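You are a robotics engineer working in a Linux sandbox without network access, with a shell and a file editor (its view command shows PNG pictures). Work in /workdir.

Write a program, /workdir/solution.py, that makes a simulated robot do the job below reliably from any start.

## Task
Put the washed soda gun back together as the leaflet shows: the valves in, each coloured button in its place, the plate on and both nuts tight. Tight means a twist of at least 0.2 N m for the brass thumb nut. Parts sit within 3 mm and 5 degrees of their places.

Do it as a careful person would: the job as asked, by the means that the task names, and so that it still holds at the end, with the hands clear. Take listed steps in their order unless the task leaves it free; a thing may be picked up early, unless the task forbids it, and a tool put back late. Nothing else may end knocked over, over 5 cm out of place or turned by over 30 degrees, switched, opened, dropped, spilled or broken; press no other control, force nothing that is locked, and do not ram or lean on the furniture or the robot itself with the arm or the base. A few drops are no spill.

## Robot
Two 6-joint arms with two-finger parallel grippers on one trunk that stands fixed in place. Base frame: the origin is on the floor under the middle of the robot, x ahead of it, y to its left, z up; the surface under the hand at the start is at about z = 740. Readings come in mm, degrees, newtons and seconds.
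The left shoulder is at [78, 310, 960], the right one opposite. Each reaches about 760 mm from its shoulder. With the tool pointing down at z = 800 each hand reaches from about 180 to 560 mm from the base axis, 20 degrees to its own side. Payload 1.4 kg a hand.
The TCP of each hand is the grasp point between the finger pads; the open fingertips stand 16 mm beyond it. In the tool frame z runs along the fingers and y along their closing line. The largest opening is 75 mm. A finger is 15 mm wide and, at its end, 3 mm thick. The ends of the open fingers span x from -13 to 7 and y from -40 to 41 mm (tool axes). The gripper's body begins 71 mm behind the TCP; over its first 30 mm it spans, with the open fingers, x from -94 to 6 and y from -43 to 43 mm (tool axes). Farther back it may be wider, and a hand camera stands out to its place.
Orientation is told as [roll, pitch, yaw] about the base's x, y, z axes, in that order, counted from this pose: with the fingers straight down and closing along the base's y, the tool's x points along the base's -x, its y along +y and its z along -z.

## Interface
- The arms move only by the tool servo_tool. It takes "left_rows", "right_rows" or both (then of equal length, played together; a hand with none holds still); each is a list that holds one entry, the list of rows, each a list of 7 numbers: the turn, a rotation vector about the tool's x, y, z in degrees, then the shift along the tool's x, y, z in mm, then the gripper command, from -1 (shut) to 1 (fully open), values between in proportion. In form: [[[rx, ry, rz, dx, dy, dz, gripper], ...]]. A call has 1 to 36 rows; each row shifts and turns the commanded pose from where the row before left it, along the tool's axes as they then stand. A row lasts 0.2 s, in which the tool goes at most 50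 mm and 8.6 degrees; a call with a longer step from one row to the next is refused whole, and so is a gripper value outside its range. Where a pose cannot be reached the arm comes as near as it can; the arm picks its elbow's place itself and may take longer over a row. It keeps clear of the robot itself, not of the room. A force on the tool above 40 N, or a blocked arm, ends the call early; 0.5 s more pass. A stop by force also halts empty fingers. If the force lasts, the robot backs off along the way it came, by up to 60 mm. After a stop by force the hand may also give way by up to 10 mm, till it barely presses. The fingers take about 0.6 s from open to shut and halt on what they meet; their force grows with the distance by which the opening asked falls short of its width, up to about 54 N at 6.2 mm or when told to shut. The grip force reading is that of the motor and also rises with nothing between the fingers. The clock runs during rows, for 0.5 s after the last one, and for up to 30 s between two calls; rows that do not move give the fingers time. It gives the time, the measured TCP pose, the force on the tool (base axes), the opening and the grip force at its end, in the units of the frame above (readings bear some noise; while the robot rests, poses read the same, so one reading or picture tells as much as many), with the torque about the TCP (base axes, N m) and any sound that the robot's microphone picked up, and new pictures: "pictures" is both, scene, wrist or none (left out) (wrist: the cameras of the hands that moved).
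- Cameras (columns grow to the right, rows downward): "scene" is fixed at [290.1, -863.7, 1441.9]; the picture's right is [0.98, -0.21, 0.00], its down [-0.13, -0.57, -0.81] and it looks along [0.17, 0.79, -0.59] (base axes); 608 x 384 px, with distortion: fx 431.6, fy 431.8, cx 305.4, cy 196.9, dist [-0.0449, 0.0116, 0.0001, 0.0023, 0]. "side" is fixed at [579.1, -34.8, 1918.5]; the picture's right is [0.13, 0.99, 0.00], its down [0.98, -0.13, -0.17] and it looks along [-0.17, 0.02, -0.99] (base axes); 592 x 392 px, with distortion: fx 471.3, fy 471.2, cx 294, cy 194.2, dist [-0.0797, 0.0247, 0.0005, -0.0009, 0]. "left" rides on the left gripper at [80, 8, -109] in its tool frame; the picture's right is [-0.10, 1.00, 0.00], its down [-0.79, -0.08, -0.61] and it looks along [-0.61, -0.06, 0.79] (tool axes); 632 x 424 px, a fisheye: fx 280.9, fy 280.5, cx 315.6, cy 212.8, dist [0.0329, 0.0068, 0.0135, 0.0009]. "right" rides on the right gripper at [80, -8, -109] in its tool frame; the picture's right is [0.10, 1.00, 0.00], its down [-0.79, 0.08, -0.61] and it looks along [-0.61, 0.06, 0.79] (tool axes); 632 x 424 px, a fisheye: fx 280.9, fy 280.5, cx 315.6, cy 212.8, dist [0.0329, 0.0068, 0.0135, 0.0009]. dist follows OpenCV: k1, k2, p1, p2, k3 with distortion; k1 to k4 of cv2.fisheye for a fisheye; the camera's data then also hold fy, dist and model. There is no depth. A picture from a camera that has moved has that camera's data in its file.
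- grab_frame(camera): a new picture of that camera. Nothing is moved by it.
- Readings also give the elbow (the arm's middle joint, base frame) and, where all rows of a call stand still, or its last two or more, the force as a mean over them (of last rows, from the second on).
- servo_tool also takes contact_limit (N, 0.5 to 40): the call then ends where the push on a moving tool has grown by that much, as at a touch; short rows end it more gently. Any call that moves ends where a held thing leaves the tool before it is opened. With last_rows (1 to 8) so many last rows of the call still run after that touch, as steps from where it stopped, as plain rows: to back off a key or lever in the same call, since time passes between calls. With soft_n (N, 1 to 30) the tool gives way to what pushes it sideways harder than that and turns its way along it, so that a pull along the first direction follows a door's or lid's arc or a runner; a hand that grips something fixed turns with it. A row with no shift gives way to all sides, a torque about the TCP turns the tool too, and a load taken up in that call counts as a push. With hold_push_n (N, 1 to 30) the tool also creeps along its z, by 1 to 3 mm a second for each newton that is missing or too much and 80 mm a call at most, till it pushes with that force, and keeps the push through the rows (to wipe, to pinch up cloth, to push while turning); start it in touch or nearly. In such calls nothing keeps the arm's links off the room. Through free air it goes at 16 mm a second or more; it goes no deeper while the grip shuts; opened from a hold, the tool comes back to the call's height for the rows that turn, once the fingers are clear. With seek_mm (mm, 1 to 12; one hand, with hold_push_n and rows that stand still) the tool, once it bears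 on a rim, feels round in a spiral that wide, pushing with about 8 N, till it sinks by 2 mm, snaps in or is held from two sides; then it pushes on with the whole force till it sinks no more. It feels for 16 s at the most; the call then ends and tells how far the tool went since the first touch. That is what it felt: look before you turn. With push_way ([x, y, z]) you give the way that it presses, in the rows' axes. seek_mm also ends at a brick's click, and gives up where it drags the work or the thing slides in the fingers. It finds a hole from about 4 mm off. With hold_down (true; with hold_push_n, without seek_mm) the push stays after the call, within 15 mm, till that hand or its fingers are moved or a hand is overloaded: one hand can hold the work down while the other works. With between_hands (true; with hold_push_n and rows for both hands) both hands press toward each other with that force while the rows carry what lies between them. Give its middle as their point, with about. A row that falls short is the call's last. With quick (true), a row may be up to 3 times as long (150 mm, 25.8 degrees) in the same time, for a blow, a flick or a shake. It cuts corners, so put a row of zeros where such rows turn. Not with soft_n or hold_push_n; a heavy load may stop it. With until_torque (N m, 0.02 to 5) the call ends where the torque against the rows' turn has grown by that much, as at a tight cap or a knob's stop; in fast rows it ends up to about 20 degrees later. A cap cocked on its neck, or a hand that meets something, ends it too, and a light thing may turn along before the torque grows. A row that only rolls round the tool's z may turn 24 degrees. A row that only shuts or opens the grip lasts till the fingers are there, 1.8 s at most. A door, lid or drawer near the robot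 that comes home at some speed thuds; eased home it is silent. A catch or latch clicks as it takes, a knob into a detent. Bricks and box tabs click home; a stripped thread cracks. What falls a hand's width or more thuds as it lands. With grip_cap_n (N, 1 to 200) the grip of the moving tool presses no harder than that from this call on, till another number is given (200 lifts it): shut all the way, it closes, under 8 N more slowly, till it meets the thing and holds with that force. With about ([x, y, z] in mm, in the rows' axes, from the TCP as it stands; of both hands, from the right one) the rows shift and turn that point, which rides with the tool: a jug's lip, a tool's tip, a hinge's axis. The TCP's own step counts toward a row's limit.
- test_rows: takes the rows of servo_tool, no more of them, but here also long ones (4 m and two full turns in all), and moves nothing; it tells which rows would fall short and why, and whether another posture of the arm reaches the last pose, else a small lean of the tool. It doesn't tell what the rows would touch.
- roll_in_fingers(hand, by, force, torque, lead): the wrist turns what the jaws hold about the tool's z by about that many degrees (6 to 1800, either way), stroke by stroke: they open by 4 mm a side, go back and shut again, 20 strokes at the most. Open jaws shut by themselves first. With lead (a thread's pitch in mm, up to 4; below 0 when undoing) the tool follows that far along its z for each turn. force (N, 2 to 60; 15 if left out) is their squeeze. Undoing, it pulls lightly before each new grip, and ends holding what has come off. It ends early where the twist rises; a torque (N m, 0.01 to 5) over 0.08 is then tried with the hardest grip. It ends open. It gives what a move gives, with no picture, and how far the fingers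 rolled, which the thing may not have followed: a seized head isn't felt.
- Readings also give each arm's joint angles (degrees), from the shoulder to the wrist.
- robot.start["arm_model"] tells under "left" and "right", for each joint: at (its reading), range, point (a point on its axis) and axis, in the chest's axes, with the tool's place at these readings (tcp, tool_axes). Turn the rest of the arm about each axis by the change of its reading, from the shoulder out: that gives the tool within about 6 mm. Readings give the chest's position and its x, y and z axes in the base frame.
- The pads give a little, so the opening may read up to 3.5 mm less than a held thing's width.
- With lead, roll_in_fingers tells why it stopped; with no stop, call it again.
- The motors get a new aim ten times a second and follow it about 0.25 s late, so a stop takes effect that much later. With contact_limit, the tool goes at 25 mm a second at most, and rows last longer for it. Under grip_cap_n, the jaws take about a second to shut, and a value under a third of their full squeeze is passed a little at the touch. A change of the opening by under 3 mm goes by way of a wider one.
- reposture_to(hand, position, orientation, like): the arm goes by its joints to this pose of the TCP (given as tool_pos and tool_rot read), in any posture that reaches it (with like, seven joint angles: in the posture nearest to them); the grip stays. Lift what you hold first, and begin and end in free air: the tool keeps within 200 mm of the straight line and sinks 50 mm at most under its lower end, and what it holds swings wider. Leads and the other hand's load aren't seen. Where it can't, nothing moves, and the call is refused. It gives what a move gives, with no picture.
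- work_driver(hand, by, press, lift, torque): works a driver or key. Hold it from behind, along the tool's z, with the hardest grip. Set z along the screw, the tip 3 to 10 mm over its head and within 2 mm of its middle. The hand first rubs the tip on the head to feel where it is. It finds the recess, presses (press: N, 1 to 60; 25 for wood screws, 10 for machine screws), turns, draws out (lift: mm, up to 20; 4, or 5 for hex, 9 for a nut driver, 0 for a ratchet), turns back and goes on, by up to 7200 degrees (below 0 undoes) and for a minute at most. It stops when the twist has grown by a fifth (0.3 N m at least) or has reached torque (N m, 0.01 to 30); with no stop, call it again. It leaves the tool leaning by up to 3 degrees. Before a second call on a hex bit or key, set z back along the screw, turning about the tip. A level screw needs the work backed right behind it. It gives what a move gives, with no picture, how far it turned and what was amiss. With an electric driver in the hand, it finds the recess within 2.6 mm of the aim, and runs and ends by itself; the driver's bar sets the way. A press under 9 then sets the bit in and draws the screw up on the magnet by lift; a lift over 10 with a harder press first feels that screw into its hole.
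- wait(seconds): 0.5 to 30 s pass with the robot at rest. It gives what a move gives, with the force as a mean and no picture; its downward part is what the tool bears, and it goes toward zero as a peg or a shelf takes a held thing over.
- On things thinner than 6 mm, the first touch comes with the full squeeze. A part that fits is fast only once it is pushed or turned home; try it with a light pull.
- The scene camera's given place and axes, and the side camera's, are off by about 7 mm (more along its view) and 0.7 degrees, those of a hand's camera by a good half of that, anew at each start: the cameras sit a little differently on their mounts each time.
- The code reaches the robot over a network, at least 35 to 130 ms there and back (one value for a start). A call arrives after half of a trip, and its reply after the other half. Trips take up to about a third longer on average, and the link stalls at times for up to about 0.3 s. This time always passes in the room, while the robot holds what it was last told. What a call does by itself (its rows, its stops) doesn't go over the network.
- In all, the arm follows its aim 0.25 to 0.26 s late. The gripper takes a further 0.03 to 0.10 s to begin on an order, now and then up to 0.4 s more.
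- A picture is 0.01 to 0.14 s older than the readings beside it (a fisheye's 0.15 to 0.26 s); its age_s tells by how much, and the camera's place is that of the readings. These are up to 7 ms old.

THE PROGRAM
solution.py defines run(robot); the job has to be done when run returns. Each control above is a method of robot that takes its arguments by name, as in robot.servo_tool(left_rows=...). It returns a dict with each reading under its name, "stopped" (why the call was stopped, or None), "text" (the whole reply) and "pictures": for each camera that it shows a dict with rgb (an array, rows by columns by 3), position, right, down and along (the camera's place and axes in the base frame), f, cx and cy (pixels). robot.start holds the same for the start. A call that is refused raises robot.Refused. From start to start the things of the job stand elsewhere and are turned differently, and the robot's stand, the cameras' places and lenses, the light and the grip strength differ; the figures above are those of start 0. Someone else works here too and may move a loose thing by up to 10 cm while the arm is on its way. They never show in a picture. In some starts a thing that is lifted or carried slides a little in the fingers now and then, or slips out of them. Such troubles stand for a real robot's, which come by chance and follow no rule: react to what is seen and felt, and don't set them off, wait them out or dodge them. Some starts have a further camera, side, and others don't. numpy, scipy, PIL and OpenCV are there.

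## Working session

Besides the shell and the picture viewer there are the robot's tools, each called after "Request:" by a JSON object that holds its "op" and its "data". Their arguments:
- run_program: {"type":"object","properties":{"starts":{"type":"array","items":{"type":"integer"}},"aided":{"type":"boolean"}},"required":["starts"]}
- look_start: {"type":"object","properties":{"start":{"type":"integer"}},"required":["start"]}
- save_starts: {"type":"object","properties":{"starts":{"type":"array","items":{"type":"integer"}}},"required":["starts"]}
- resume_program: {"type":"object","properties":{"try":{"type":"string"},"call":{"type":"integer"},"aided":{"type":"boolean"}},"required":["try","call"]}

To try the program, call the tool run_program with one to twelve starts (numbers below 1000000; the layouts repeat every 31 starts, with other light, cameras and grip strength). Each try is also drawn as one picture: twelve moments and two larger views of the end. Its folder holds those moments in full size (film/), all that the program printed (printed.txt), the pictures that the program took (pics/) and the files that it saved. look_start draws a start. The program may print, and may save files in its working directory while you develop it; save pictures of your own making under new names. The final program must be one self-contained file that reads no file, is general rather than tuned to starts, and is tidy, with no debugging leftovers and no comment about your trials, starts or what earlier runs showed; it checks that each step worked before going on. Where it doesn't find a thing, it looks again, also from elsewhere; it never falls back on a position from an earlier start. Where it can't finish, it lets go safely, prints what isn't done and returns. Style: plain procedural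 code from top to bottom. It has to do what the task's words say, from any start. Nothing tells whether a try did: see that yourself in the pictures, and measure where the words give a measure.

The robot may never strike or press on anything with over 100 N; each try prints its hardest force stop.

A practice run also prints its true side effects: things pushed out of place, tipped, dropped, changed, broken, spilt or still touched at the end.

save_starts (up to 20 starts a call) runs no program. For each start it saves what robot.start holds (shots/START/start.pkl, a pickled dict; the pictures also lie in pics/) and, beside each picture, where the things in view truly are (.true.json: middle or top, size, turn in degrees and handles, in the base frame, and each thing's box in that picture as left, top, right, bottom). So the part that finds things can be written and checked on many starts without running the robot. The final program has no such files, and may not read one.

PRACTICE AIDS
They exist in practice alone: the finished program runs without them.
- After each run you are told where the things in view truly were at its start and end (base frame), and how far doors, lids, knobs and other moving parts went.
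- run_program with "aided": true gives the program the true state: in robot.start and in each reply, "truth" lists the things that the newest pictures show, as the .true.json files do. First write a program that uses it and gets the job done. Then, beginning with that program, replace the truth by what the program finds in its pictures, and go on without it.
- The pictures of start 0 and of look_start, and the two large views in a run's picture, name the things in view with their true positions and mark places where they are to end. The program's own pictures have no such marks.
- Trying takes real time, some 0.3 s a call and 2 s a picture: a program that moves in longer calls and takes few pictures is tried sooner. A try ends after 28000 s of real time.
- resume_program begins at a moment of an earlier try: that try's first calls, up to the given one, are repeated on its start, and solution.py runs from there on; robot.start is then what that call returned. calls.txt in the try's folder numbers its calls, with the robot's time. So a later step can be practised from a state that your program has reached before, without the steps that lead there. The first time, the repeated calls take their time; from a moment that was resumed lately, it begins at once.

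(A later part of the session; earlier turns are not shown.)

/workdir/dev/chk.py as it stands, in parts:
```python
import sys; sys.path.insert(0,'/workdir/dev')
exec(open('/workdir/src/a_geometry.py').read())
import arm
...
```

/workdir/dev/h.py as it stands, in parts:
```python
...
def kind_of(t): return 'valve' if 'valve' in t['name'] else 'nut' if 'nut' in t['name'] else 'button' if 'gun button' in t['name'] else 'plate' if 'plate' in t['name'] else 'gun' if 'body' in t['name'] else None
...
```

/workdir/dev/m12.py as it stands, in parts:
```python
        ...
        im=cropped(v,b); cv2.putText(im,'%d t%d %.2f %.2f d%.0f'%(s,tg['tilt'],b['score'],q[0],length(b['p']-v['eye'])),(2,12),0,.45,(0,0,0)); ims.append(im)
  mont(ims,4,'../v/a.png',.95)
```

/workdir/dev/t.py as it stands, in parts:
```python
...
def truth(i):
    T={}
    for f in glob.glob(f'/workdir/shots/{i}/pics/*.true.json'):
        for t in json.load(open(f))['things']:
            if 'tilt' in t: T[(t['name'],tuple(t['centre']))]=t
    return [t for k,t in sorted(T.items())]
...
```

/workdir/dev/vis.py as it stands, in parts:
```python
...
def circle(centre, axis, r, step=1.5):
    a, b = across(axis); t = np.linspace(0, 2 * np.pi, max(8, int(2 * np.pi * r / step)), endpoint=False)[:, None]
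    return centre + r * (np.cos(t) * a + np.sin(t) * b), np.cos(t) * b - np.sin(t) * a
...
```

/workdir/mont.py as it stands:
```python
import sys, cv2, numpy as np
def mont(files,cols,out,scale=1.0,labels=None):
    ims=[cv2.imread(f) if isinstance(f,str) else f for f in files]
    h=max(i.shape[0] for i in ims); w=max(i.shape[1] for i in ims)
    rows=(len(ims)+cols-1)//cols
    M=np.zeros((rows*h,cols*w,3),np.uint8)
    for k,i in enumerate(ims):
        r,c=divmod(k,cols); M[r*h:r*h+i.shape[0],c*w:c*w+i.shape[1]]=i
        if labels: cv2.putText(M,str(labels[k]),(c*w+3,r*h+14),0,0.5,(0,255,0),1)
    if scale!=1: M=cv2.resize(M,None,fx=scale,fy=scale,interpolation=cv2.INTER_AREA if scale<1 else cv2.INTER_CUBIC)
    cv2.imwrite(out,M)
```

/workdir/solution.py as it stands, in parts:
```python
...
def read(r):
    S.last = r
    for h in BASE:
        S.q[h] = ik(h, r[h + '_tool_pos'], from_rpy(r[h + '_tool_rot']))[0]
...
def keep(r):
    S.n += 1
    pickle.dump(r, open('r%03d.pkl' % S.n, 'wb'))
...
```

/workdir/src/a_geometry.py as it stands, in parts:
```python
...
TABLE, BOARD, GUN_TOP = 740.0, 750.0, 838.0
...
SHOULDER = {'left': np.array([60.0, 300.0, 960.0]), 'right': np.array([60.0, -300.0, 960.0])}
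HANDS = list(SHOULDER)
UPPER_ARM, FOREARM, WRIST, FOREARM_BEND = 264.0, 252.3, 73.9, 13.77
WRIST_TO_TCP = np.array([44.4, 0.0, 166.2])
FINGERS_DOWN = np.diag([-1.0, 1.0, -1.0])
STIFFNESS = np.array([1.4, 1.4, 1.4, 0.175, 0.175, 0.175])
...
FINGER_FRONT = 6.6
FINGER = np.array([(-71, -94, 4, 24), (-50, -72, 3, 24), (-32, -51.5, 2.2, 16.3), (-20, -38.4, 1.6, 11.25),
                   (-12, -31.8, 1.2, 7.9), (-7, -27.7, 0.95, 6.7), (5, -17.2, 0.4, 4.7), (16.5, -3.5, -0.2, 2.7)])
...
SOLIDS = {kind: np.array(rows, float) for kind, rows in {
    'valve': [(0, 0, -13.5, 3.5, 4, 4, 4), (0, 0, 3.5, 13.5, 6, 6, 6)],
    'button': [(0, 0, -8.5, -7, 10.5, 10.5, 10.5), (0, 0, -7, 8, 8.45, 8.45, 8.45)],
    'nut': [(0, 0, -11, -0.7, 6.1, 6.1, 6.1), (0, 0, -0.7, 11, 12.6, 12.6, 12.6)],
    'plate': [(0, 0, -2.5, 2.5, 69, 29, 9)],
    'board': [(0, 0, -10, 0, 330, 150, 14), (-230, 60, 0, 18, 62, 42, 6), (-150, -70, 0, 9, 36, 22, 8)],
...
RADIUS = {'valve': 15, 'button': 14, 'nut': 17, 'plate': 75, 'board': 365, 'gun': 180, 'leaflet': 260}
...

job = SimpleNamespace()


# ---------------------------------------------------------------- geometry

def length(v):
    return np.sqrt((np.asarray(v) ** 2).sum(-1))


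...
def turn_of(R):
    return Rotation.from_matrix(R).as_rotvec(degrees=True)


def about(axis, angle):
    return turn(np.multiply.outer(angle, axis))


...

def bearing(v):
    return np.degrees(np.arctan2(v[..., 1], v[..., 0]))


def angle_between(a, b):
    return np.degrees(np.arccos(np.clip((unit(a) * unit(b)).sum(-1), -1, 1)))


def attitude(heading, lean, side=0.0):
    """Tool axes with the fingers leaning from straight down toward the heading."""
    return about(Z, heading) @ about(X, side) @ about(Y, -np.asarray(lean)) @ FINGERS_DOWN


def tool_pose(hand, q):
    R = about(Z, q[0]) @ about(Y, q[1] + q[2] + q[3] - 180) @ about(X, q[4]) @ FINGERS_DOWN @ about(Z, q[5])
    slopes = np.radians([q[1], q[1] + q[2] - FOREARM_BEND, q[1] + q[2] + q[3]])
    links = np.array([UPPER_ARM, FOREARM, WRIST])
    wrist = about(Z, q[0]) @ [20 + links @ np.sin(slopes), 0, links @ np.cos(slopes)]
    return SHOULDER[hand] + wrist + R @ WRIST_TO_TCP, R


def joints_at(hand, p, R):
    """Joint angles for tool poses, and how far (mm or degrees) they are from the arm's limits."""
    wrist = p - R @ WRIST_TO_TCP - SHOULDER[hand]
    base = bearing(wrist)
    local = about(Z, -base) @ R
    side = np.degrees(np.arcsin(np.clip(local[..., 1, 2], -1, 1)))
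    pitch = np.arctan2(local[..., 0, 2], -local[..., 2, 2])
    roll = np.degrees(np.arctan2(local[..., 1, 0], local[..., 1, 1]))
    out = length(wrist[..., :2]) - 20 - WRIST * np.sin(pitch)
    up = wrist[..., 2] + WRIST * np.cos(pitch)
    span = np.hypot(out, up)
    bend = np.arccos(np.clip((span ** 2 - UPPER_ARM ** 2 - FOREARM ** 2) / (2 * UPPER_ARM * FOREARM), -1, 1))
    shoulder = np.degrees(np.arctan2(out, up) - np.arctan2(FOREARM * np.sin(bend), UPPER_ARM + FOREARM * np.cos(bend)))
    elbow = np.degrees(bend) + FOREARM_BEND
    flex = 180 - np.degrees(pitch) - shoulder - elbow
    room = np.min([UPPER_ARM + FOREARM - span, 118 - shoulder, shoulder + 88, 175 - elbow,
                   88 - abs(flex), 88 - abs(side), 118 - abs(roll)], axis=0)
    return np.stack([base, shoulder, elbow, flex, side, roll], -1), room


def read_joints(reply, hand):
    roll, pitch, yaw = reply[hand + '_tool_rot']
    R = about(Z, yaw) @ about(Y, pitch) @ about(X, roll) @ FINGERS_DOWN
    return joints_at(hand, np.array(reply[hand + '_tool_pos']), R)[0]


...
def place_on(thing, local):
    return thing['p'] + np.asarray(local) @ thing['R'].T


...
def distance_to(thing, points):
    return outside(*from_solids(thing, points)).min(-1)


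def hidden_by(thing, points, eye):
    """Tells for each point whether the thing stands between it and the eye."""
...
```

View /workdir/start0/pics/000_scene.png

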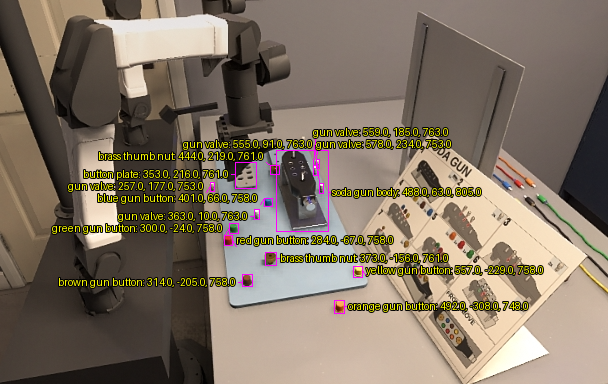

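```bash
cd /workdir/dev; cat > p1.py <<'E'
from h import *
ims=[]
for s in range(31):
    T=tt.truth(s); im=np.full((250,400,3),255,np.uint8)
    def P(p): return (int(200-p[1]*.4),int(250-(p[0]-180)*.4))
    def poly(c,yaw,pts,col): cv2.polylines(im,[np.array([P(c+about(Z,yaw)[:2,:2]@q) for q in pts])],True,col,1)
    def rect(x,y,a,b): return [(x-a,y-b),(x+a,y-b),(x+a,y+b),(x-a,y+b)]
    pl=[t for t in T if 'plate' in t['name']][0]; y=pl['yaw']; y=y if y<0 else y-180
    c=np.array(pl['centre'][:2])+about(Z,y)[:2,:2]@[150,70]
    poly(c,y,rect(0,0,330,150),(200,100,0)); poly(c,y,rect(-230,60,62,42),(200,100,0)); poly(c,y,rect(-150,-70,69,29),(0,0,0))
    g=[t for t in T if 'body' in t['name']][0]; gc=np.array(g['centre'][:2])+about(Z,g['yaw'])[:2,:2]@[-26,0]
    poly(gc,g['yaw'],rect(25,0,123,45),(0,0,0)); poly(gc,g['yaw'],rect(0,0,35,20),(0,0,255))
    for h in HANDS:
        for r in (520,): cv2.circle(im,P(SHOULDER[h]),int(r*.4),(180,180,180),1)
    for t in T:
        k=kind_of(t)
        if k in RIMS:
            cv2.circle(im,P(t['centre']),{'valve':2,'button':4,'nut':5}[k],(0,0,255) if t['tilt']>5 else {'valve':(0,0,0),'button':(0,160,0),'nut':(0,160,200)}[k],-1)
    cv2.putText(im,'%d n%d'%(s,sum(kind_of(t) in RIMS for t in T)),(3,14),0,.5,(0,0,0)); cv2.rectangle(im,(0,0),(399,249),(0,0,0)); ims.append(im)
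mont(ims,5,'../v/a.png',.9)
E
python p1.py
```

```text
(no output)
```

View /workdir/v/a.png

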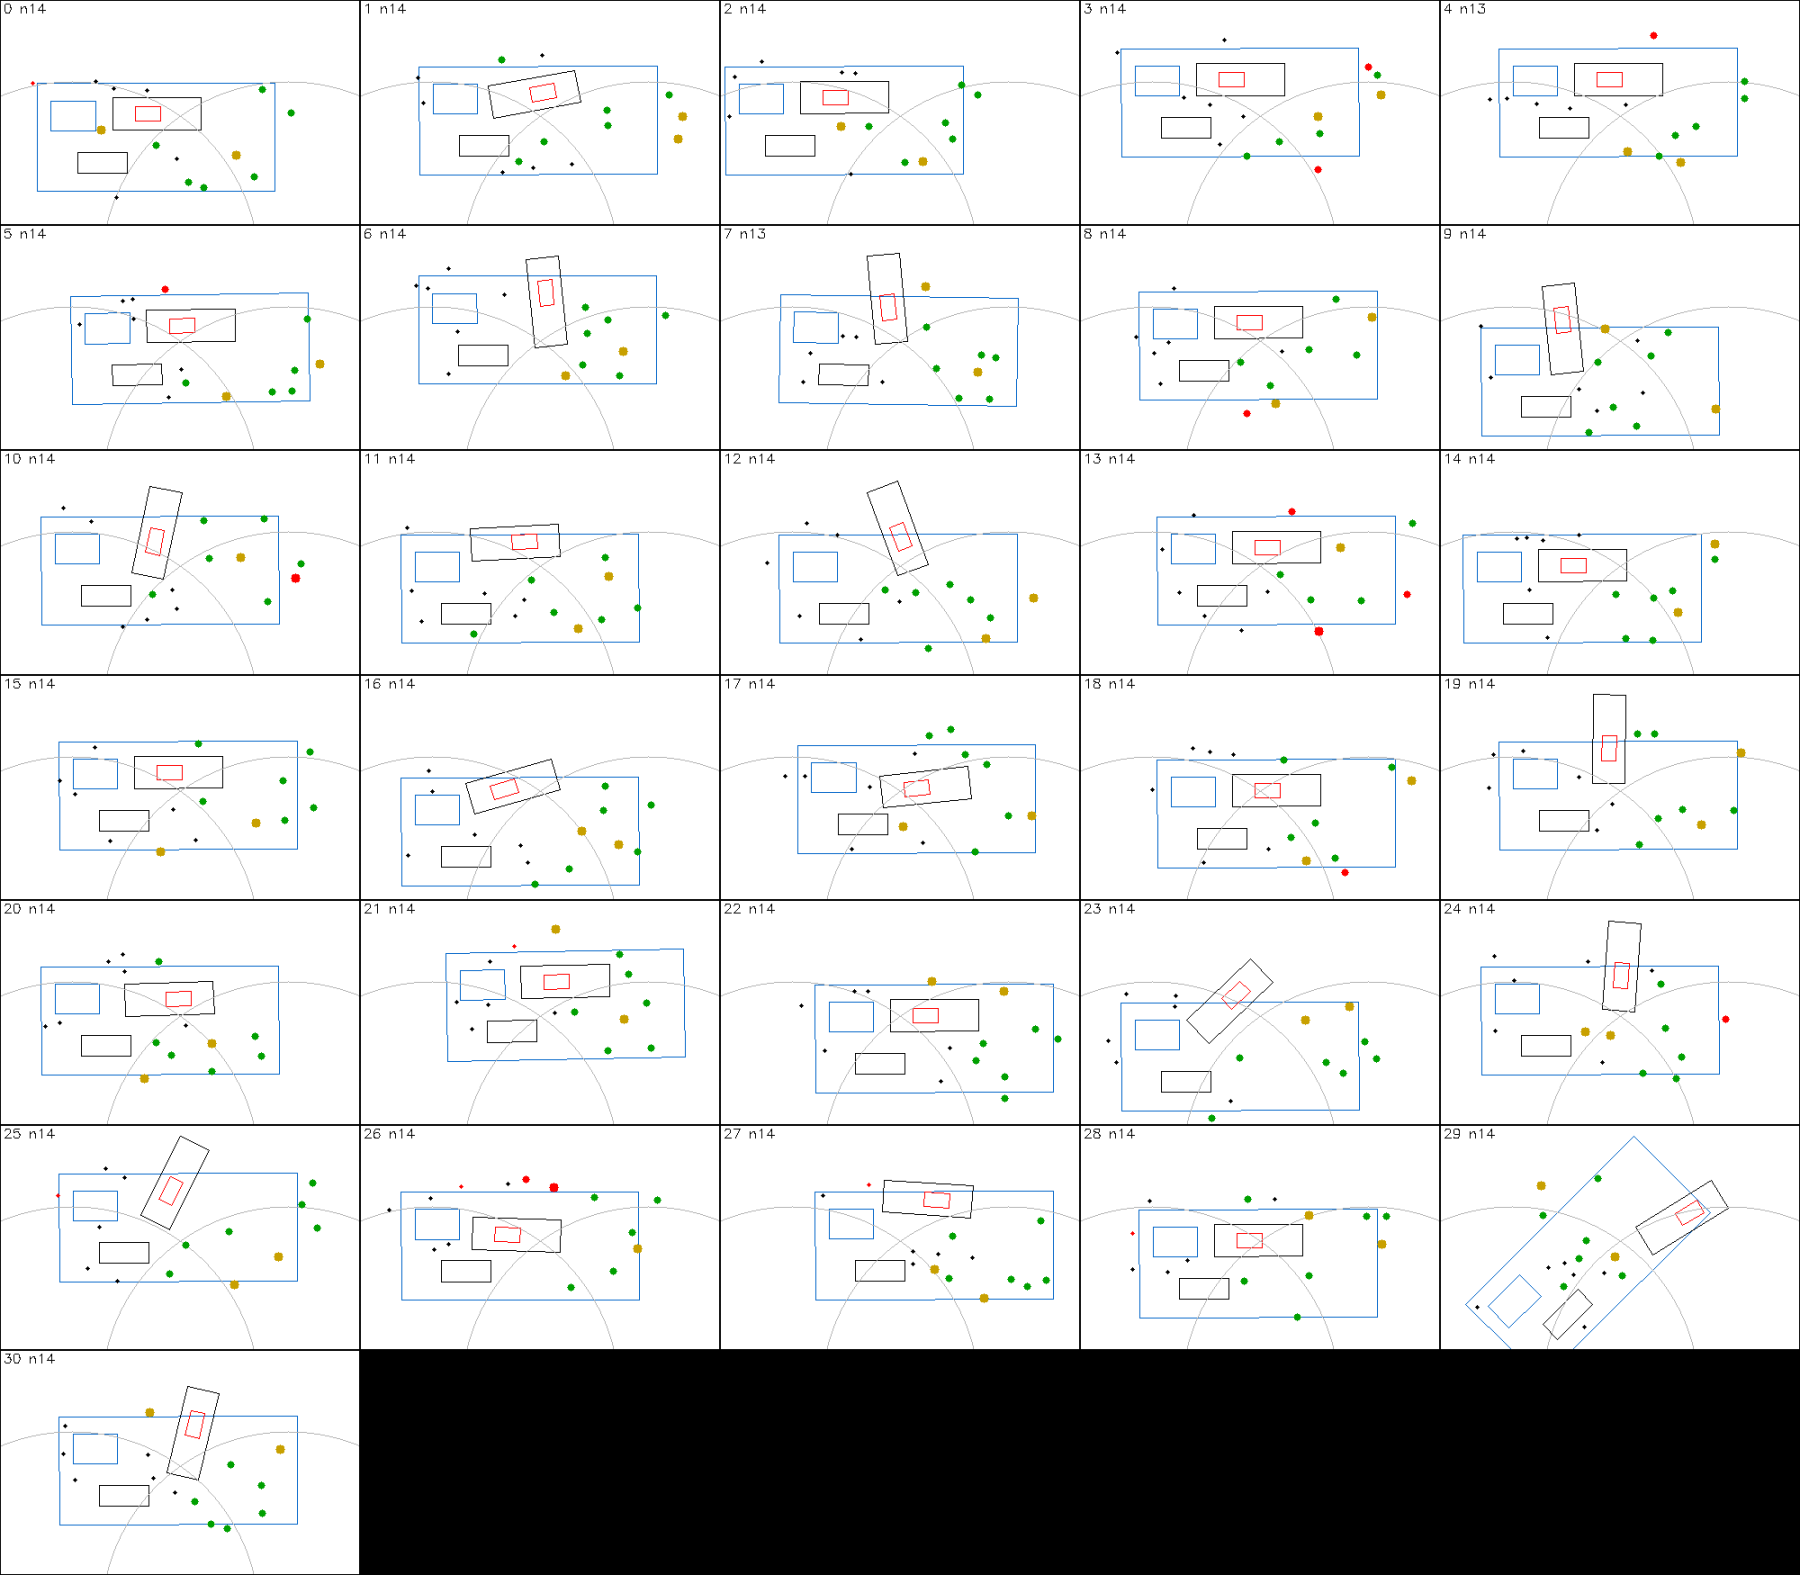

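```bash
cd /workdir; cat dev/e10.py; echo ------; cat dev/e6.py; echo -----; tail -n 22 runs/018_start0/log.txt | cut -c1-200; echo; cat runs/013_start0/log.txt | tail -n 22 | cut -c1-220
```

```text
def run(robot):
    init(robot); T=tt.truth(0); h='left'; recal(T)
    P=port(T,-58,0); R=attitude(-10,15); m=np.r_[P[:2],857]; held=R.T@(m-np.r_[P[:2]+rz(-10)[:2,0]*-2,873])
    grip(h,37,2,False,grip_cap_n=200)
    at=lambda a,F: joints_for(h,m-rz(a)@R@held,rz(a)@R,F,held)
    follow(h,[at(a,0) for a in np.arange(-80,1,8)],pic=True); tr('nut',P)
    grip(h,0,1)
    for a in list(range(3,40,3)):
        r=follow(h,[at(-a,0)]*2,pic=True); n,t=tr('nut',P)
        if r['stopped']: break
------
def run(robot):
    init(robot); log=[]
    for h,s in (('left',1),('right',-1)): go(h,[400,130*s,930],attitude(-25*s,20),width=20)
    def step(d,still=0):
        rows={}
        for h in BASE:
            c=S.cmd[h]+d; rows[h+'_rows']=[rows_through(h,[fk(h,S.cmd[h]),fk(h,c)],20)+[[0]*6+[20/37.5-1]]*still]; S.cmd[h]=c
        r=robot.servo_tool(**rows); read(r); log.append((dict(S.cmd),dict(S.q),{k:v for k,v in r.items() if k not in('truth','pictures')}))
    sg=np.array([1,1,-1,1,1,1.])
    for a,n in ((.12,18),(-.12,22),(.12,22),(-.3,10),(.3,10)):
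        for k in range(n): step(a*sg)
    for a in (-1,0,0,0,.5,.5,0,0,.5,-.7,0,-.7,0,1.2,0,0,-1.2,0,0,1.2,-1.2,1.2,-1.2,.8,-.8,.8,-.8): step(a*sg)
    pickle.dump(log,open('moves.pkl','wb'))
-----
l clk 323.5 [485.9 147.3 860.1] cmd- [ 1.   0.5 12.9] [ 0.3 -1.3 -0.4] F [1.2, -0.2, 0.1] M [-0.03, -0.03, 0.12] w 24.1 54.1 
   true nut [ 0.  1. 20.] yaw -21.0 tilt 0 [846.0, 868.0]
l clk 324.5 [485.8 147.3 860. ] cmd- [ 1.2  0.6 13. ] [ 0.2 -1.3 -0.6] F [0.1, -0.9, 0.2] M [0.13, 0.02, 0.18] w 24.1 54.4 
   true nut [ 0.  1. 20.] yaw -24.0 tilt 0 [846.0, 868.0]
l clk 325.5 [485.7 147.2 860. ] cmd- [ 1.3  0.8 13. ] [ 0.2 -1.2 -0.7] F [0.0, 0.6, -0.8] M [-0.08, 0.0, 0.14] w 24.1 53.8 
   true nut [ 0.  1. 20.] yaw -26.0 tilt 0 [846.0, 868.0]
l clk 326.5 [485.3 147.  859.8] cmd- [ 1.8  1.1 13.2] [ 0.1 -1.2 -0.9] F [-1.6, -0.1, 0.4] M [0.16, -0.03, 0.2] w 24.1 54.1 
   true nut [ 0.  1. 20.] yaw -28.0 tilt 0 [846.0, 868.0]
l clk 327.5 [485.9 148.3 859.8] cmd- [ 1.2 -0.1 13.2] [ 0.1 -1.2 -1.2] F [0.6, -0.5, 0.2] M [0.07, -0.02, 0.25] w 24.1 54.1 
   true nut [ 0.  1. 20.] yaw -31.0 tilt 0 [846.0, 868.0]
l clk 328.5 [486.1 148.7 859.8] cmd- [ 1.  -0.4 13.2] [ 0.1 -1.1 -1.4] F [-0.2, -0.1, 0.2] M [0.18, -0.04, 0.33] w 24.1 54.2 
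   true nut [ 0.  1. 20.] yaw -33.0 tilt 0 [846.0, 868.0]
l clk 329.5 [486.2 148.6 859.8] cmd- [ 1.  -0.3 13.2] [ 0.1 -1.  -1.7] F [-0.3, -0.3, 0.1] M [0.09, 0.04, 0.37] w 24.1 54.0 
   true nut [ 0.  1. 20.] yaw -35.0 tilt 0 [846.0, 868.0]
l clk 330.5 [486.3 148.8 859.8] cmd- [ 1.  -0.4 13.2] [ 0.1 -0.9 -1.9] F [0.2, 0.6, -1.1] M [-0.01, 0.03, 0.38] w 24.1 53.5 
   true nut [ 0.  1. 20.] yaw -38.0 tilt 0 [846.0, 868.0]
l clk 331.5 [486.3 148.7 859.8] cmd- [ 1.1 -0.1 13.2] [ 0.  -1.1 -2. ] F [-2.9, 0.6, 0.7] M [0.11, 0.0, 0.37] w 24.1 54.4 
   true nut [ 0.  1. 20.] yaw -40.0 tilt 0 [846.0, 868.0]
l clk 332.5 [486.4 148.5 859.9] cmd- [ 1.   0.1 13.1] [ 0.1 -1.  -2.5] F [1.5, 0.5, -0.1] M [0.05, 0.08, 0.43] w 24.1 54.1 
   true nut [ 0.  1. 20.] yaw -42.0 tilt 0 [846.0, 868.0]
l clk 333.5 [486.7 148.9 860. ] cmd- [ 0.8 -0.2 13. ] [ 0.1 -1.  -2.5] F [0.1, -0.1, 0.4] M [0.09, 0.04, 0.52] w 24.1 54.7 
   true nut [ 0.  1. 20.] yaw -45.0 tilt 0 [846.0, 868.0]

l clk 10.8 [486.6  30.1 863. ] cmd- [ 17.6 -12.6  28.4] [-3.3 -5.4  0.1] F [-1.1, 1.3, -6.1] M [-0.06, 0.01, 0.0] w 5.0 54.4 
l clk 11.8 [487.1  30.1 863.7] cmd- [ 24.1 -17.   42.6] [-4.6 -7.6  0.1] F [-0.2, 0.3, -8.4] M [0.0, 0.04, 0.01] w 5.0 53.9 
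l clk 12.8 [487.5  30.2 864.1] cmd- [ 30.2 -21.2  57.5] [-6.  -9.9  0.1] F [-2.6, 2.6, -12.4] M [-0.1, -0.09, 0.0] w 5.0 54.4 
   gun {'name': 'soda gun body', 'centre': [488.0, 63.0, 805.0], 'size': [254.0, 90.0, 110.0], 'yaw': -90.0, 'tilt': 0, 'foot_top_z': [750.0, 860.0]}
l clk 14.0 [486.5  30.4 865.3] cmd- [ 30.2 -20.7  66.5] [ -6.2 -10.    0.1] F [-1.9, 0.9, -15.3] M [-0.04, -0.02, 0.04] w 5.0 54.1 
   gun {'name': 'soda gun body', 'centre': [487.0, 63.0, 806.0], 'size': [254.0, 90.0, 110.0], 'yaw': -90.0, 'tilt': 0, 'foot_top_z': [750.0, 861.0]}
[-0.66, 0.64, -14.92]
l clk 15.2 [480.7  32.  869.6] cmd- [ 34.5 -21.3  77.4] [ -6.6 -11.8   0.1] F [-1.7, 1.4, -17.3] M [-0.29, -0.03, 0.0] w 4.9 54.3 
   gun {'name': 'soda gun body', 'centre': [482.0, 64.0, 809.0], 'size': [254.0, 90.0, 110.0], 'yaw': -93.0, 'tilt': 2, 'foot_top_z': [750.0, 867.0]}
[-1.7, 1.76, -17.37]
l clk 16.4 [470.9  35.9 876.7] cmd- [ 42.1 -23.9  90.4] [ -7.5 -14.8   0.1] F [-3.2, 2.4, -20.7] M [-0.46, 0.14, 0.07] w 4.9 54.0 
   gun {'name': 'soda gun body', 'centre': [473.0, 65.0, 814.0], 'size': [254.0, 90.0, 110.0], 'yaw': -97.0, 'tilt': 4, 'foot_top_z': [749.0, 878.0]}
[-3.4, 2.73, -20.71]
l clk 19.0 [455.1  -2.9 882.7] cmd- [ 31.7 -37.8  84.2] [-10.6 -12.7  -2.3] F [-1.8, 4.1, -18.5] M [-0.09, 0.26, 0.06] w 4.9 54.3 
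   gun {'name': 'soda gun body', 'centre': [463.0, 24.0, 818.0], 'size': [254.0, 90.0, 110.0], 'yaw': -108.0, 'tilt': 6, 'foot_top_z': [749.0, 887.0]}
l clk 21.7 [486.9  11.4 893. ] cmd- [26.2  0.6 74. ] [ -4.4 -10.5   2.4] F [8.1, -7.2, -12.6] M [0.0, 0.27, -0.11] w 4.9 54.1 
   gun {'name': 'soda gun body', 'centre': [492.0, 32.0, 827.0], 'size': [254.0, 90.0, 110.0], 'yaw': -92.0, 'tilt': 11, 'foot_top_z': [748.0, 907.0]}
l clk 24.7 [482.8  -1.9 863.1] cmd- [ 1.  32.4 -9. ] [4.8 1.7 3.5] F [-3.1, -4.6, -1.5] M [0.29, -0.29, -0.03] w 5.0 53.9 
   gun {'name': 'soda gun body', 'centre': [486.0, 25.0, 805.0], 'size': [254.0, 90.0, 110.0], 'yaw': -98.0, 'tilt': 0, 'foot_top_z': [750.0, 860.0]}
l clk 25.8 [483.3  10.9 860.7] cmd- [ 0.5 19.6 -6.6] [3.3 0.7 1.8] F [-0.1, -4.2, 1.3] M [-0.02, 0.0, 0.0] w 30.7 0.9 
l clk 26.8 [481.9  26.9 913. ] cmd- [ 1.9  3.6 11.1] [ 0.1 -1.2  0.1] F [2.0, -1.3, -0.8] M [-0.04, 0.0, 0.01] w 30.3 0.1 
   gun {'name': 'soda gun body', 'centre': [486.0, 25.0, 805.0], 'size': [254.0, 90.0, 110.0], 'yaw': -98.0, 'tilt': 0, 'foot_top_z': [750.0, 860.0]}
```

```bash
cd /workdir; python - <<'E'
import re
f='src/a_geometry.py'; s=open(f).read()
old=s[s.index('def tool_pose'):s.index('def joints_at')]
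new='''def tool_pose(hand, joints):
    base, shoulder, elbow, flex, side, roll = np.moveaxis(joints, -1, 0)
    R = about(Z, base) @ about(Y, shoulder + elbow + flex - 180) @ about(X, side) @ FINGERS_DOWN @ about(Z, roll)
    slopes = np.radians(np.stack([shoulder, shoulder + elbow - FOREARM_BEND, shoulder + elbow + flex], -1))
    out, up = 20 + np.sin(slopes) @ [UPPER_ARM, FOREARM, WRIST], np.cos(slopes) @ [UPPER_ARM, FOREARM, WRIST]
    wrist = np.stack([out * np.cos(np.radians(base)), out * np.sin(np.radians(base)), up], -1)
    return SHOULDER[hand] + wrist + R @ WRIST_TO_TCP, R


'''
s=s.replace(old,new)
s=s.replace('''def bearing(v):''','''def rotated(R, v):
    return (R @ np.asarray(v)[..., None])[..., 0]


def combinations(*ranges):
    return [values.ravel() for values in np.meshgrid(*ranges, indexing='ij')]


def bearing(v):''')
s=s.replace('''job = SimpleNamespace()
''','''job = SimpleNamespace()


class Trouble(Exception):
    """A step did not go as it should."""
''')
open(f,'w').write(s)
E
cat > src/d_motion.py <<'E'


# ---------------------------------------------------------------- moving the arms

# Friction holds each joint this far behind its command; a small swing to one side first makes that repeatable.
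PLAY = np.array([0.2, 0.6, 0.45, 0.35, 0.4, 0.3])
UNSTICK = np.array([0.7, 0, 0, 0, 1.5, 1.5])
PARKED = {'left': np.array([30.0, 5, 90, 82, 0, 0]), 'right': np.array([-30.0, 5, 90, 82, 0, 0])}
RISE = 30.0


def hand_balls(hand, width):
    """The hand as balls in its tool frame: middle, radius and the margin that each should keep."""
    heights = np.array([16.5, 11, 5, -2, -10, -20, -32, -46, -60])
    back, inner, outer = [np.interp(heights, FINGER[:, 0], FINGER[:, k]) for k in (1, 2, 3)]
    balls = [(x, side * (width / 2 + y), z, 0, 1.5 + 0.3 * (16.5 - z))
             for z, far, *ys in zip(heights, back, inner, outer) for side in (1, -1)
             for x in np.linspace(far, FINGER_FRONT, 3) for y in (ys if z > 0 else ys[1:])]
    balls += [(x, y, -86, 15, 22) for x in (-79, -43, -7) for y in (-32, 0, 32)]
    balls += [(-44, 0, z, 36, 22) for z in (-125, -166)]
    return np.array(balls + [(40, 0, -112, 16, 22), (86, 8 if hand == 'left' else -8, -117, 24, 22)])


def obstacles(without=()):
    things = [job.board, job.leaflet, job.gun, *job.gun['riders'], *job.loose]
    return [thing for thing in things if not any(thing is one for one in without)]


def crowding(balls, p, R, things, floor=TABLE):
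    """How hemmed in the hand is at these poses: 0 in the open, 1 where it touches."""
    points = p[:, None] + balls[:, :3] @ R.swapaxes(1, 2)
    gaps = points[..., 2] - floor
    for thing in things:
        near = length(points - thing['p']) < RADIUS[thing['kind']] + balls[:, 3:].sum(1)
        wary = 4 * any(thing is part for part in job.loose)
        gaps[near] = np.minimum(gaps[near], distance_to(thing, points[near]) - wary)
    return np.maximum(1 - (gaps - balls[:, 3]) / balls[:, 4], 0).max(1)


def joints_of(hand):
    return read_joints(job.reply, hand) + job.offsets[hand]


def commanded(hand):
    return job.command[hand] + job.offsets[hand]


def joints_for(hand, p, R, force=None, at=(0, 0, 0)):
    """Joint angles for a pose; with a force, those at which the soft joints exert it there at a point of the tool."""
    joints = joints_at(hand, p, R)[0]
    if force is None:
        return joints
    nearby, axes = tool_pose(hand, joints + 0.1 * np.eye(6))
    levers = (nearby + axes @ at - p - R @ at) / np.radians(0.1) / 1000
    return joints + levers @ force / STIFFNESS


def rows_through(hand, corners):
    steps = [corners[0]]
    for a, b in zip(corners, corners[1:]):
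        p, R = tool_pose(hand, np.linspace(a, b, 11))
        pace = max(length(np.diff(p, axis=0)).max() / 40, length(turn_of(R[:-1].swapaxes(1, 2) @ R[1:])).max() / 8)
        steps += list(np.linspace(a, b, int(10 * pace) + 2)[1:])
    p, R = tool_pose(hand, np.array(steps))
    back = R[:-1].swapaxes(1, 2)
    return np.c_[turn_of(back @ R[1:]), rotated(back, np.diff(p, axis=0)), np.full(len(back), job.width[hand] / 37.5 - 1)]


def follow(hand, path, width=None, picture=False, **limits):
    """Takes the arm through these joint angles; returns a view from where it ends if asked to."""
    job.width[hand] = job.width[hand] if width is None else float(np.clip(width, 0, 75))
    corners = np.vstack([commanded(hand), *path, *path[-1:] * picture]) - job.offsets[hand]
    rows = rows_through(hand, corners).tolist()
    for first in range(0, len(rows), 36):
        pictures = 'wrist' if picture and first + 36 >= len(rows) else 'none'
        job.reply = job.robot.servo_tool(**{hand + '_rows': [rows[first:first + 36]]}, pictures=pictures, **limits)
        stopped = job.reply['stopped'] or next((key for key in job.reply if 'out of reach' in key), None)
        said(hand, corners[-1], len(rows), stopped)  #DEV
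        if stopped:
            job.command[hand] = read_joints(job.reply, hand)
            raise Trouble(stopped)
    job.command[hand] = corners[-1]
    return new_view(hand, job.reply) if picture else None


def set_opening(hand, width, picture=False):
    return follow(hand, [commanded(hand)] * 2, width, picture)


def route(hand, goal):
    """The way to these joint angles that keeps best clear of everything, the load included."""
    balls = hand_balls(hand, job.width[hand])
    if job.held:
        ends = SOLIDS[job.held['kind']][:, 4].max() * np.array([-X, 0 * X, X])
        balls = np.vstack([balls, np.c_[place_on(job.grip, ends), [[30 if job.held is job.plate else 15, 0]] * 3]])
    balls[:, 4] = 35
    things, start, best = obstacles(), commanded(hand), (np.inf, None)
    higher = [[end - [0, rise, 0, 0, 0, 0] for rise in (0, 8, 18)] + [np.r_[end[0], PARKED[hand][1:4], end[4:]]]
              for end in (start, goal)]

    def cost(a, b):
        steps = np.linspace(a, b, int(np.abs(b - a)[:3].max() / 1.5 + np.abs(b - a)[3:].max() / 6) + 2)
        p, R = tool_pose(hand, steps)
        return (0.02 + crowding(balls, p, R, things, BOARD + 25) ** 4)[1:].sum()

    for first in higher[0]:
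        for second in higher[1]:
            total = cost(start, first) + cost(second, goal)
            total += cost(first, second) if total < best[0] else 0
            best = (total, [first, second, goal]) if total < best[0] else best
    return best[1]


def park(hand):
    if np.abs(commanded(hand) - PARKED[hand]).max() > 8:
        follow(hand, route(hand, PARKED[hand]))


def travel(hand, p, R, width=None):
    """Brings the hand to a pose in free air, with the other one out of its way; returns the view from there."""
    park(HANDS[1 - HANDS.index(hand)])
    return follow(hand, route(hand, joints_for(hand, p, R)), width, picture=True)


def line(hand, a, b, R, step, force=None, at=(0, 0, 0)):
    return [joints_for(hand, p, R, force, at) for p in np.linspace(a, b, int(length(b - a) / step) + 2)[1:]]


def descent(hand, p, R, rise=RISE):
    """A way down to a pose from above, with the commands set ahead by what friction takes off them."""
    top, rest = joints_for(hand, p + rise * Z, R), line(hand, p + rise * Z, p, R, 7.6)
    ahead = PLAY * np.where(UNSTICK > 0, -1, np.clip(rest[-1] - top, -1, 1)) + job.lag[hand]
    return [joints + ahead for joints in [top + UNSTICK] * 2 + [top] * 2 + rest]


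def lower(hand, p, R, leeway, rise=RISE):
    """Comes down to a pose in free air, anew till the arm is within the leeway of it along the tool's axes."""
    for _ in range(5):
        follow(hand, descent(hand, p, R, rise))
        miss = (p - tool_pose(hand, joints_of(hand))[0]) @ R
        trace('lower miss', miss, joints_for(hand, p, R) - joints_of(hand), job.lag[hand])  #DEV
        job.lag[hand] = job.lag[hand] + np.clip(0.7 * (joints_for(hand, p, R) - joints_of(hand)), -0.6, 0.6)
        if (np.abs(miss) < leeway).all():
            break


def lift(hand, height):
    """Goes straight up from where the hand is; returns the view from there."""
    p, R = tool_pose(hand, joints_of(hand))
    return follow(hand, line(hand, p, p + height * Z, R, 10), picture=True)


def look_at(point, distance, earlier=()):
    """Takes a picture of a point from about this far, and from another side than the earlier ones."""
    best = np.inf, None
    heading, lean, up, far = combinations(np.arange(-120, 121, 20), (-15, 5, 25), (0, 18), distance * np.array([1, 1.25, 1.6]))
    R = attitude(heading, lean)
    sight = rotated(R, about(Y, up - 18) @ Z)
    eyes = point - far[:, None] * sight
    cost = 2 * far / distance + ((angle_between(sight, -Z) - 38) / 30) ** 2 + up / 90
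    cost += 9 * np.any([hidden_by(thing, eyes, point + offset) for thing in (job.gun, job.leaflet)
                        for offset in (-6 * Z, 12 * X, -12 * X, 12 * Y, -12 * Y)], axis=0)
    for view in earlier:
        cost += 1.5 * np.exp(-(angle_between(sight, point - view['eye']) / 25) ** 2)
    for hand in HANDS:
        p = eyes - R @ job.mount[hand]['p']
        joints, room = joints_at(hand, p, R)
        total = np.where(room > 8, cost + np.abs(joints - commanded(hand)).max(1) / 150, np.inf)
        balls = hand_balls(hand, 8)
        balls[:, 4] = 30
        total[room > 8] += 30 * crowding(balls, p[room > 8], R[room > 8], obstacles(), BOARD + 15) ** 2
        best = (total.min(), (hand, p[total.argmin()], R[total.argmin()])) if total.min() < best[0] else best
    return travel(*best[1], 8) if best[0] < 22 else None
E
cat > dev/hook.py <<'E'


# ---- development hooks
import pickle as _pickle, builtins as _b, time as _time, os as _os, sys as _sys
np.set_printoptions(precision=2, suppress=True, linewidth=200)
cv2.setNumThreads(1)
_n = [0]
def trace(*a):
    with open('log.txt', 'a') as f:
        _b.print('%.0f/%.0f' % (getattr(job, 'reply', {}).get('clock', 0), _time.process_time()), *[round(float(x), 2) if isinstance(x, (float, np.floating)) else x for x in a], file=f)
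def print(*a):
    _b.print(*a); trace('PRINT', *a)
_calls = [0]
def said(hand, goal, rows, stopped):
    r = job.reply; _calls[0] += 1
    p = tool_pose(hand, joints_of(hand))[0]
    trace('  .', _calls[0], hand[0], rows, p.round(1), 'off', (p - tool_pose(hand, goal + job.offsets[hand])[0]).round(1), 'F', r[hand + '_contact_force'], 'Mz', r[hand + '_moment'][2], 'w', r[hand + '_width'], stopped or '',
          *[(k, r[k]) for k in r if not k.startswith(('left_', 'right_', 'chest', 'stopped', 'text', 'clock', 'truth', 'pictures')) and 'joints allow' not in k])
_new_view = new_view
def _bare(t): return t and {k: ([_bare(r) for r in v] if k == 'riders' else v) for k, v in t.items() if k != 'views'}
def new_view(hand, reply):
    v = _new_view(hand, reply); _n[0] += 1; v['n'] = _n[0]; v['truth'] = reply.get('truth')
    _os.makedirs('views', exist_ok=True)
    state = {k: getattr(job, k, None) for k in ('offsets', 'mount', 'board', 'plate', 'gun', 'leaflet', 'loose', 'held', 'grip', 'lag', 'command', 'width')}
    state['call'] = _calls[0]
    _pickle.dump((dict(v, rgb=cv2.imencode('.png', v['rgb'], [cv2.IMWRITE_PNG_COMPRESSION, 1])[1]), state), open('views/%03d.pkl' % _n[0], 'wb'))
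    trace('  view', _n[0])
    return v
def true_near(view, kind, p):
    T = [t for t in view.get('truth') or [] if {'gun': 'body', 'button': 'gun button'}.get(kind, kind) in t['name']]
    if not T: return None
    t = min(T, key=lambda t: length(np.array(t['centre']) - p))
    return t['name'][:6], t['centre'], 'tilt', t.get('tilt'), 'yaw', t.get('yaw')
E
cat > build.sh <<'E'
#!/bin/bash
# build.sh [final | extra dev files...]
cd /workdir
if [ "$1" = final ]; then cat src/[a-f]_*.py | grep -v '#DEV$' > solution.py
else cat src/[a-f]_*.py dev/hook.py "$@" > solution.py; fi
python -c "import ast;ast.parse(open('solution.py').read())" && wc -l solution.py
E
chmod +x build.sh
cat > dev/x1.py <<'E'
def run(robot):
    job.robot=robot; job.reply=robot.start; job.offsets={h:np.zeros(6) for h in HANDS}
    job.command={h:read_joints(job.reply,h) for h in HANDS}; job.width={h:30 for h in HANDS}
    first=True
    for h,y,z,head,lean in [('left',y,z,hd,l) for y in (0,150,300,450) for z,hd,l in ((765,0,0),(765,0,20),(765,0,45),(765,-60,20),(765,60,20),(765,0,-35),(850,0,20),(950,0,5))]:
        lo,hi=80,420
        q1=joints_for(h,np.array([400.,y,950]),attitude(head,max(lean,10)))
        for k in range(7):
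            x=(lo+hi)/2; p=np.array([x,y,z]); R=attitude(head,lean); q,room=joints_at(h,p,R)
            P,A=tool_pose(h,np.array([job.command[h],(job.command[h]+q1)/2,q1,(q1+q)/2,q])); back=A[:-1].swapaxes(1,2)
            rows=np.c_[turn_of(back@A[1:]),rotated(back,np.diff(P,axis=0)),np.zeros(4)].tolist()
            try: t=robot.test_rows(left_rows=[rows]); txt=t['text']
            except robot.Refused as e: txt='REF'+str(e)
            if first: trace(t); first=False
            bad='body' in txt or 'REF' in txt
            if bad: lo=x; last=txt
            else: hi=x
        B=hand_balls(h,30); W=np.array([hi,y,z])+B[:,:3]@R.T; i=(W[:,0]-B[:,3]).argmin()
        trace(y,z,head,lean,'x',hi,'room',room,'ball',W[i].round(),B[i,3],last[:150] if lo>80 else '')
E
./build.sh dev/x1.py
```

```text
890 solution.py
```

Request:
{"op": "run_program", "data": {"starts": [0], "aided": true}}

```text
start 0: the program ran to its end; ended at 15 s after 224 calls; force stops 0; side effects: none; picture: runs/019_start0/film.png
truly, at the start (base frame, mm): soda gun body middle [488.0, 63.0, 805.0], turned -90.0 degrees; gun valve middle [257.0, 177.0, 753.0], turned 56.0 degrees; blue gun button middle [401.0, 66.0, 758.0], turned 94.0 degrees; gun valve middle [578.0, 234.0, 753.0], turned -150.0 degrees; brown gun button middle [314.0, -205.0, 758.0], turned 45.0 degrees; gun valve middle [555.0, 91.0, 763.0], turned -11.0 degrees; yellow gun button middle [557.0, -229.0, 758.0], turned 128.0 degrees; gun valve middle [573.0, 410.0, 745.0], turned -5.0 degrees; green gun button middle [300.0, -24.0, 758.0], turned 55.0 degrees; gun valve middle [363.0, 10.0, 763.0], turned 171.0 degrees; red gun button middle [284.0, -67.0, 758.0], turned 156.0 degrees; gun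 valve middle [559.0, 185.0, 763.0], turned 4.0 degrees; orange gun button middle [492.0, -308.0, 748.0], turned 2.0 degrees; button plate middle [353.0, 216.0, 761.0], turned -90.0 degrees; brass thumb nut middle [444.0, 219.0, 761.0], turned -23.0 degrees; brass thumb nut middle [373.0, -156.0, 761.0], turned -133.0 degrees
truly, at the end (base frame, mm): soda gun body middle [488.0, 63.0, 805.0], turned -90.0 degrees; gun valve middle [257.0, 177.0, 753.0], turned 56.0 degrees; blue gun button middle [401.0, 66.0, 758.0], turned 94.0 degrees; gun valve middle [578.0, 234.0, 753.0], turned -150.0 degrees; brown gun button middle [314.0, -205.0, 758.0], turned 45.0 degrees; gun valve middle [555.0, 91.0, 763.0], turned -11.0 degrees; yellow gun button middle [557.0, -229.0, 758.0], turned 128.0 degrees; gun valve middle [573.0, 410.0, 745.0], turned -5.0 degrees; green gun button middle [300.0, -24.0, 758.0], turned 55.0 degrees; gun valve middle [363.0, 10.0, 763.0], turned 171.0 degrees; red gun button middle [284.0, -67.0, 758.0], turned 156.0 degrees; gun valve middle [559.0, 185.0, 763.0], turned 4.0 degrees; orange gun button middle [492.0, -308.0, 748.0], turned 2.0 degrees; button plate middle [353.0, 216.0, 761.0], turned -90.0 degrees; brass thumb nut middle [444.0, 219.0, 761.0], turned -23.0 degrees; brass thumb nut middle [373.0, -156.0, 761.0], turned -133.0 degrees
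```

```bash
cd /workdir; cut -c1-420 runs/019_start0/log.txt | head -3; cut -c1-110 runs/019_start0/log.txt | tail -n +4
```

```text
0/1 {'stopped': None, 'text': 'left hand would fall short: row 3, 4 (row 3: the arm would meet the other arm; short by 21.0 mm and 1.0 degrees; another posture of the arm reaches the last pose)', 'left hand would fall short': 'row 3, 4 (row 3: the arm would meet the other arm; short by 21.0 mm and 1.0 degrees; another posture of the arm reaches the last pose)', 'truth': [{'name': 'soda gun body', 'centre': [488.0, 63
0/1 0 765 0 0 x 82.66 room 40.6 ball [ -3.   8. 882.] 24.0 
0/1 0 765 0 20 x 82.66 room 29.53 ball [-38.   8. 846.] 24.0 
0/1 0 765 0 45 x 82.66 room 11.34 ball [-61.   8. 787.] 24.0 
0/1 0 765 -60 20 x 82.66 room 38.82 ball [ 29. 109. 846.] 24.0 
0/1 0 765 60 20 x 82.66 room -30.84 ball [  15. -101.  846.] 24.0 
0/1 0 765 0 -35 x 82.66 room 46.64 ball [ 79.   8. 910.] 24.0 
0/1 0 850 0 20 x 82.66 room 29.53 ball [-38.   8. 931.] 24.0 
0/1 0 950 0 5 x 82.66 room 19.15 ball [ -13.    8. 1059.] 24.0 
0/1 150 765 0 0 x 172.97 room 27.34 ball [ 87. 158. 882.] 24.0 left hand would fall short: row 4 (row 4: the a
0/1 150 765 0 20 x 303.12 room 35.09 ball [182. 158. 846.] 24.0 left hand would fall short: row 4 (row 4: the 
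0/1 150 765 0 45 x 321.72 room 18.82 ball [178. 158. 787.] 24.0 left hand would fall short: row 4 (row 4: the 
0/1 150 765 -60 20 x 231.41 room 20.97 ball [178. 259. 846.] 24.0 left hand would fall short: row 4 (row 4: th
0/1 150 765 60 20 x 250.0 room 15.03 ball [183.  49. 846.] 24.0 left hand would fall short: row 4 (row 4: the 
0/1 150 765 0 -35 x 154.38 room 43.88 ball [151. 158. 910.] 24.0 left hand would fall short: row 4 (row 4: the
0/1 150 850 0 20 x 172.97 room 26.04 ball [ 52. 158. 931.] 24.0 left hand would fall short: row 4 (row 4: the 
0/1 150 950 0 5 x 82.66 room 14.35 ball [ -13.  158. 1059.] 24.0 
0/1 300 765 0 0 x 204.84 room 20.81 ball [119. 308. 882.] 24.0 left hand would fall short: row 4 (row 4: the a
0/1 300 765 0 20 x 300.47 room 23.34 ball [180. 308. 846.] 24.0 left hand would fall short: row 4 (row 4: the 
0/1 300 765 0 45 x 321.72 room 4.22 ball [178. 308. 787.] 24.0 left hand would fall short: row 4 (row 4: the a
0/1 300 765 -60 20 x 231.41 room 13.02 ball [178. 409. 846.] 24.0 left hand would fall short: row 4 (row 4: th
0/1 300 765 60 20 x 250.0 room 16.46 ball [183. 199. 846.] 24.0 left hand would fall short: row 4 (row 4: the 
0/1 300 765 0 -35 x 151.72 room 38.33 ball [148. 308. 910.] 24.0 left hand would fall short: row 4 (row 4: the
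0/1 300 850 0 20 x 260.62 room 24.3 ball [140. 308. 931.] 24.0 left hand would fall short: row 4 (row 4: the a
0/1 300 950 0 5 x 167.66 room 14.51 ball [  72.  308. 1059.] 24.0 left hand would fall short: row 4 (row 4: th
0/1 450 765 0 0 x 170.31 room 26.45 ball [ 84. 458. 882.] 24.0 left hand would fall short: row 4 (row 4: the a
0/1 450 765 0 20 x 196.88 room 17.86 ball [ 76. 458. 846.] 24.0 left hand would fall short: row 4 (row 4: the 
0/1 450 765 0 45 x 223.44 room 7.85 ball [ 80. 458. 787.] 24.0 left hand would fall short: row 4 (row 4: the a
0/1 450 765 -60 20 x 226.09 room 11.23 ball [173. 559. 846.] 24.0 left hand would fall short: row 4 (row 4: th
0/1 450 765 60 20 x 250.0 room 23.93 ball [183. 349. 846.] 24.0 left hand would fall short: row 4 (row 4: the 
0/1 450 765 0 -35 x 151.72 room 43.88 ball [148. 458. 910.] 24.0 left hand would fall short: row 4 (row 4: the
0/1 450 850 0 20 x 172.97 room 26.04 ball [ 52. 458. 931.] 24.0 left hand would fall short: row 4 (row 4: the 
0/1 450 950 0 5 x 82.66 room 14.35 ball [ -13.  458. 1059.] 24.0 
```

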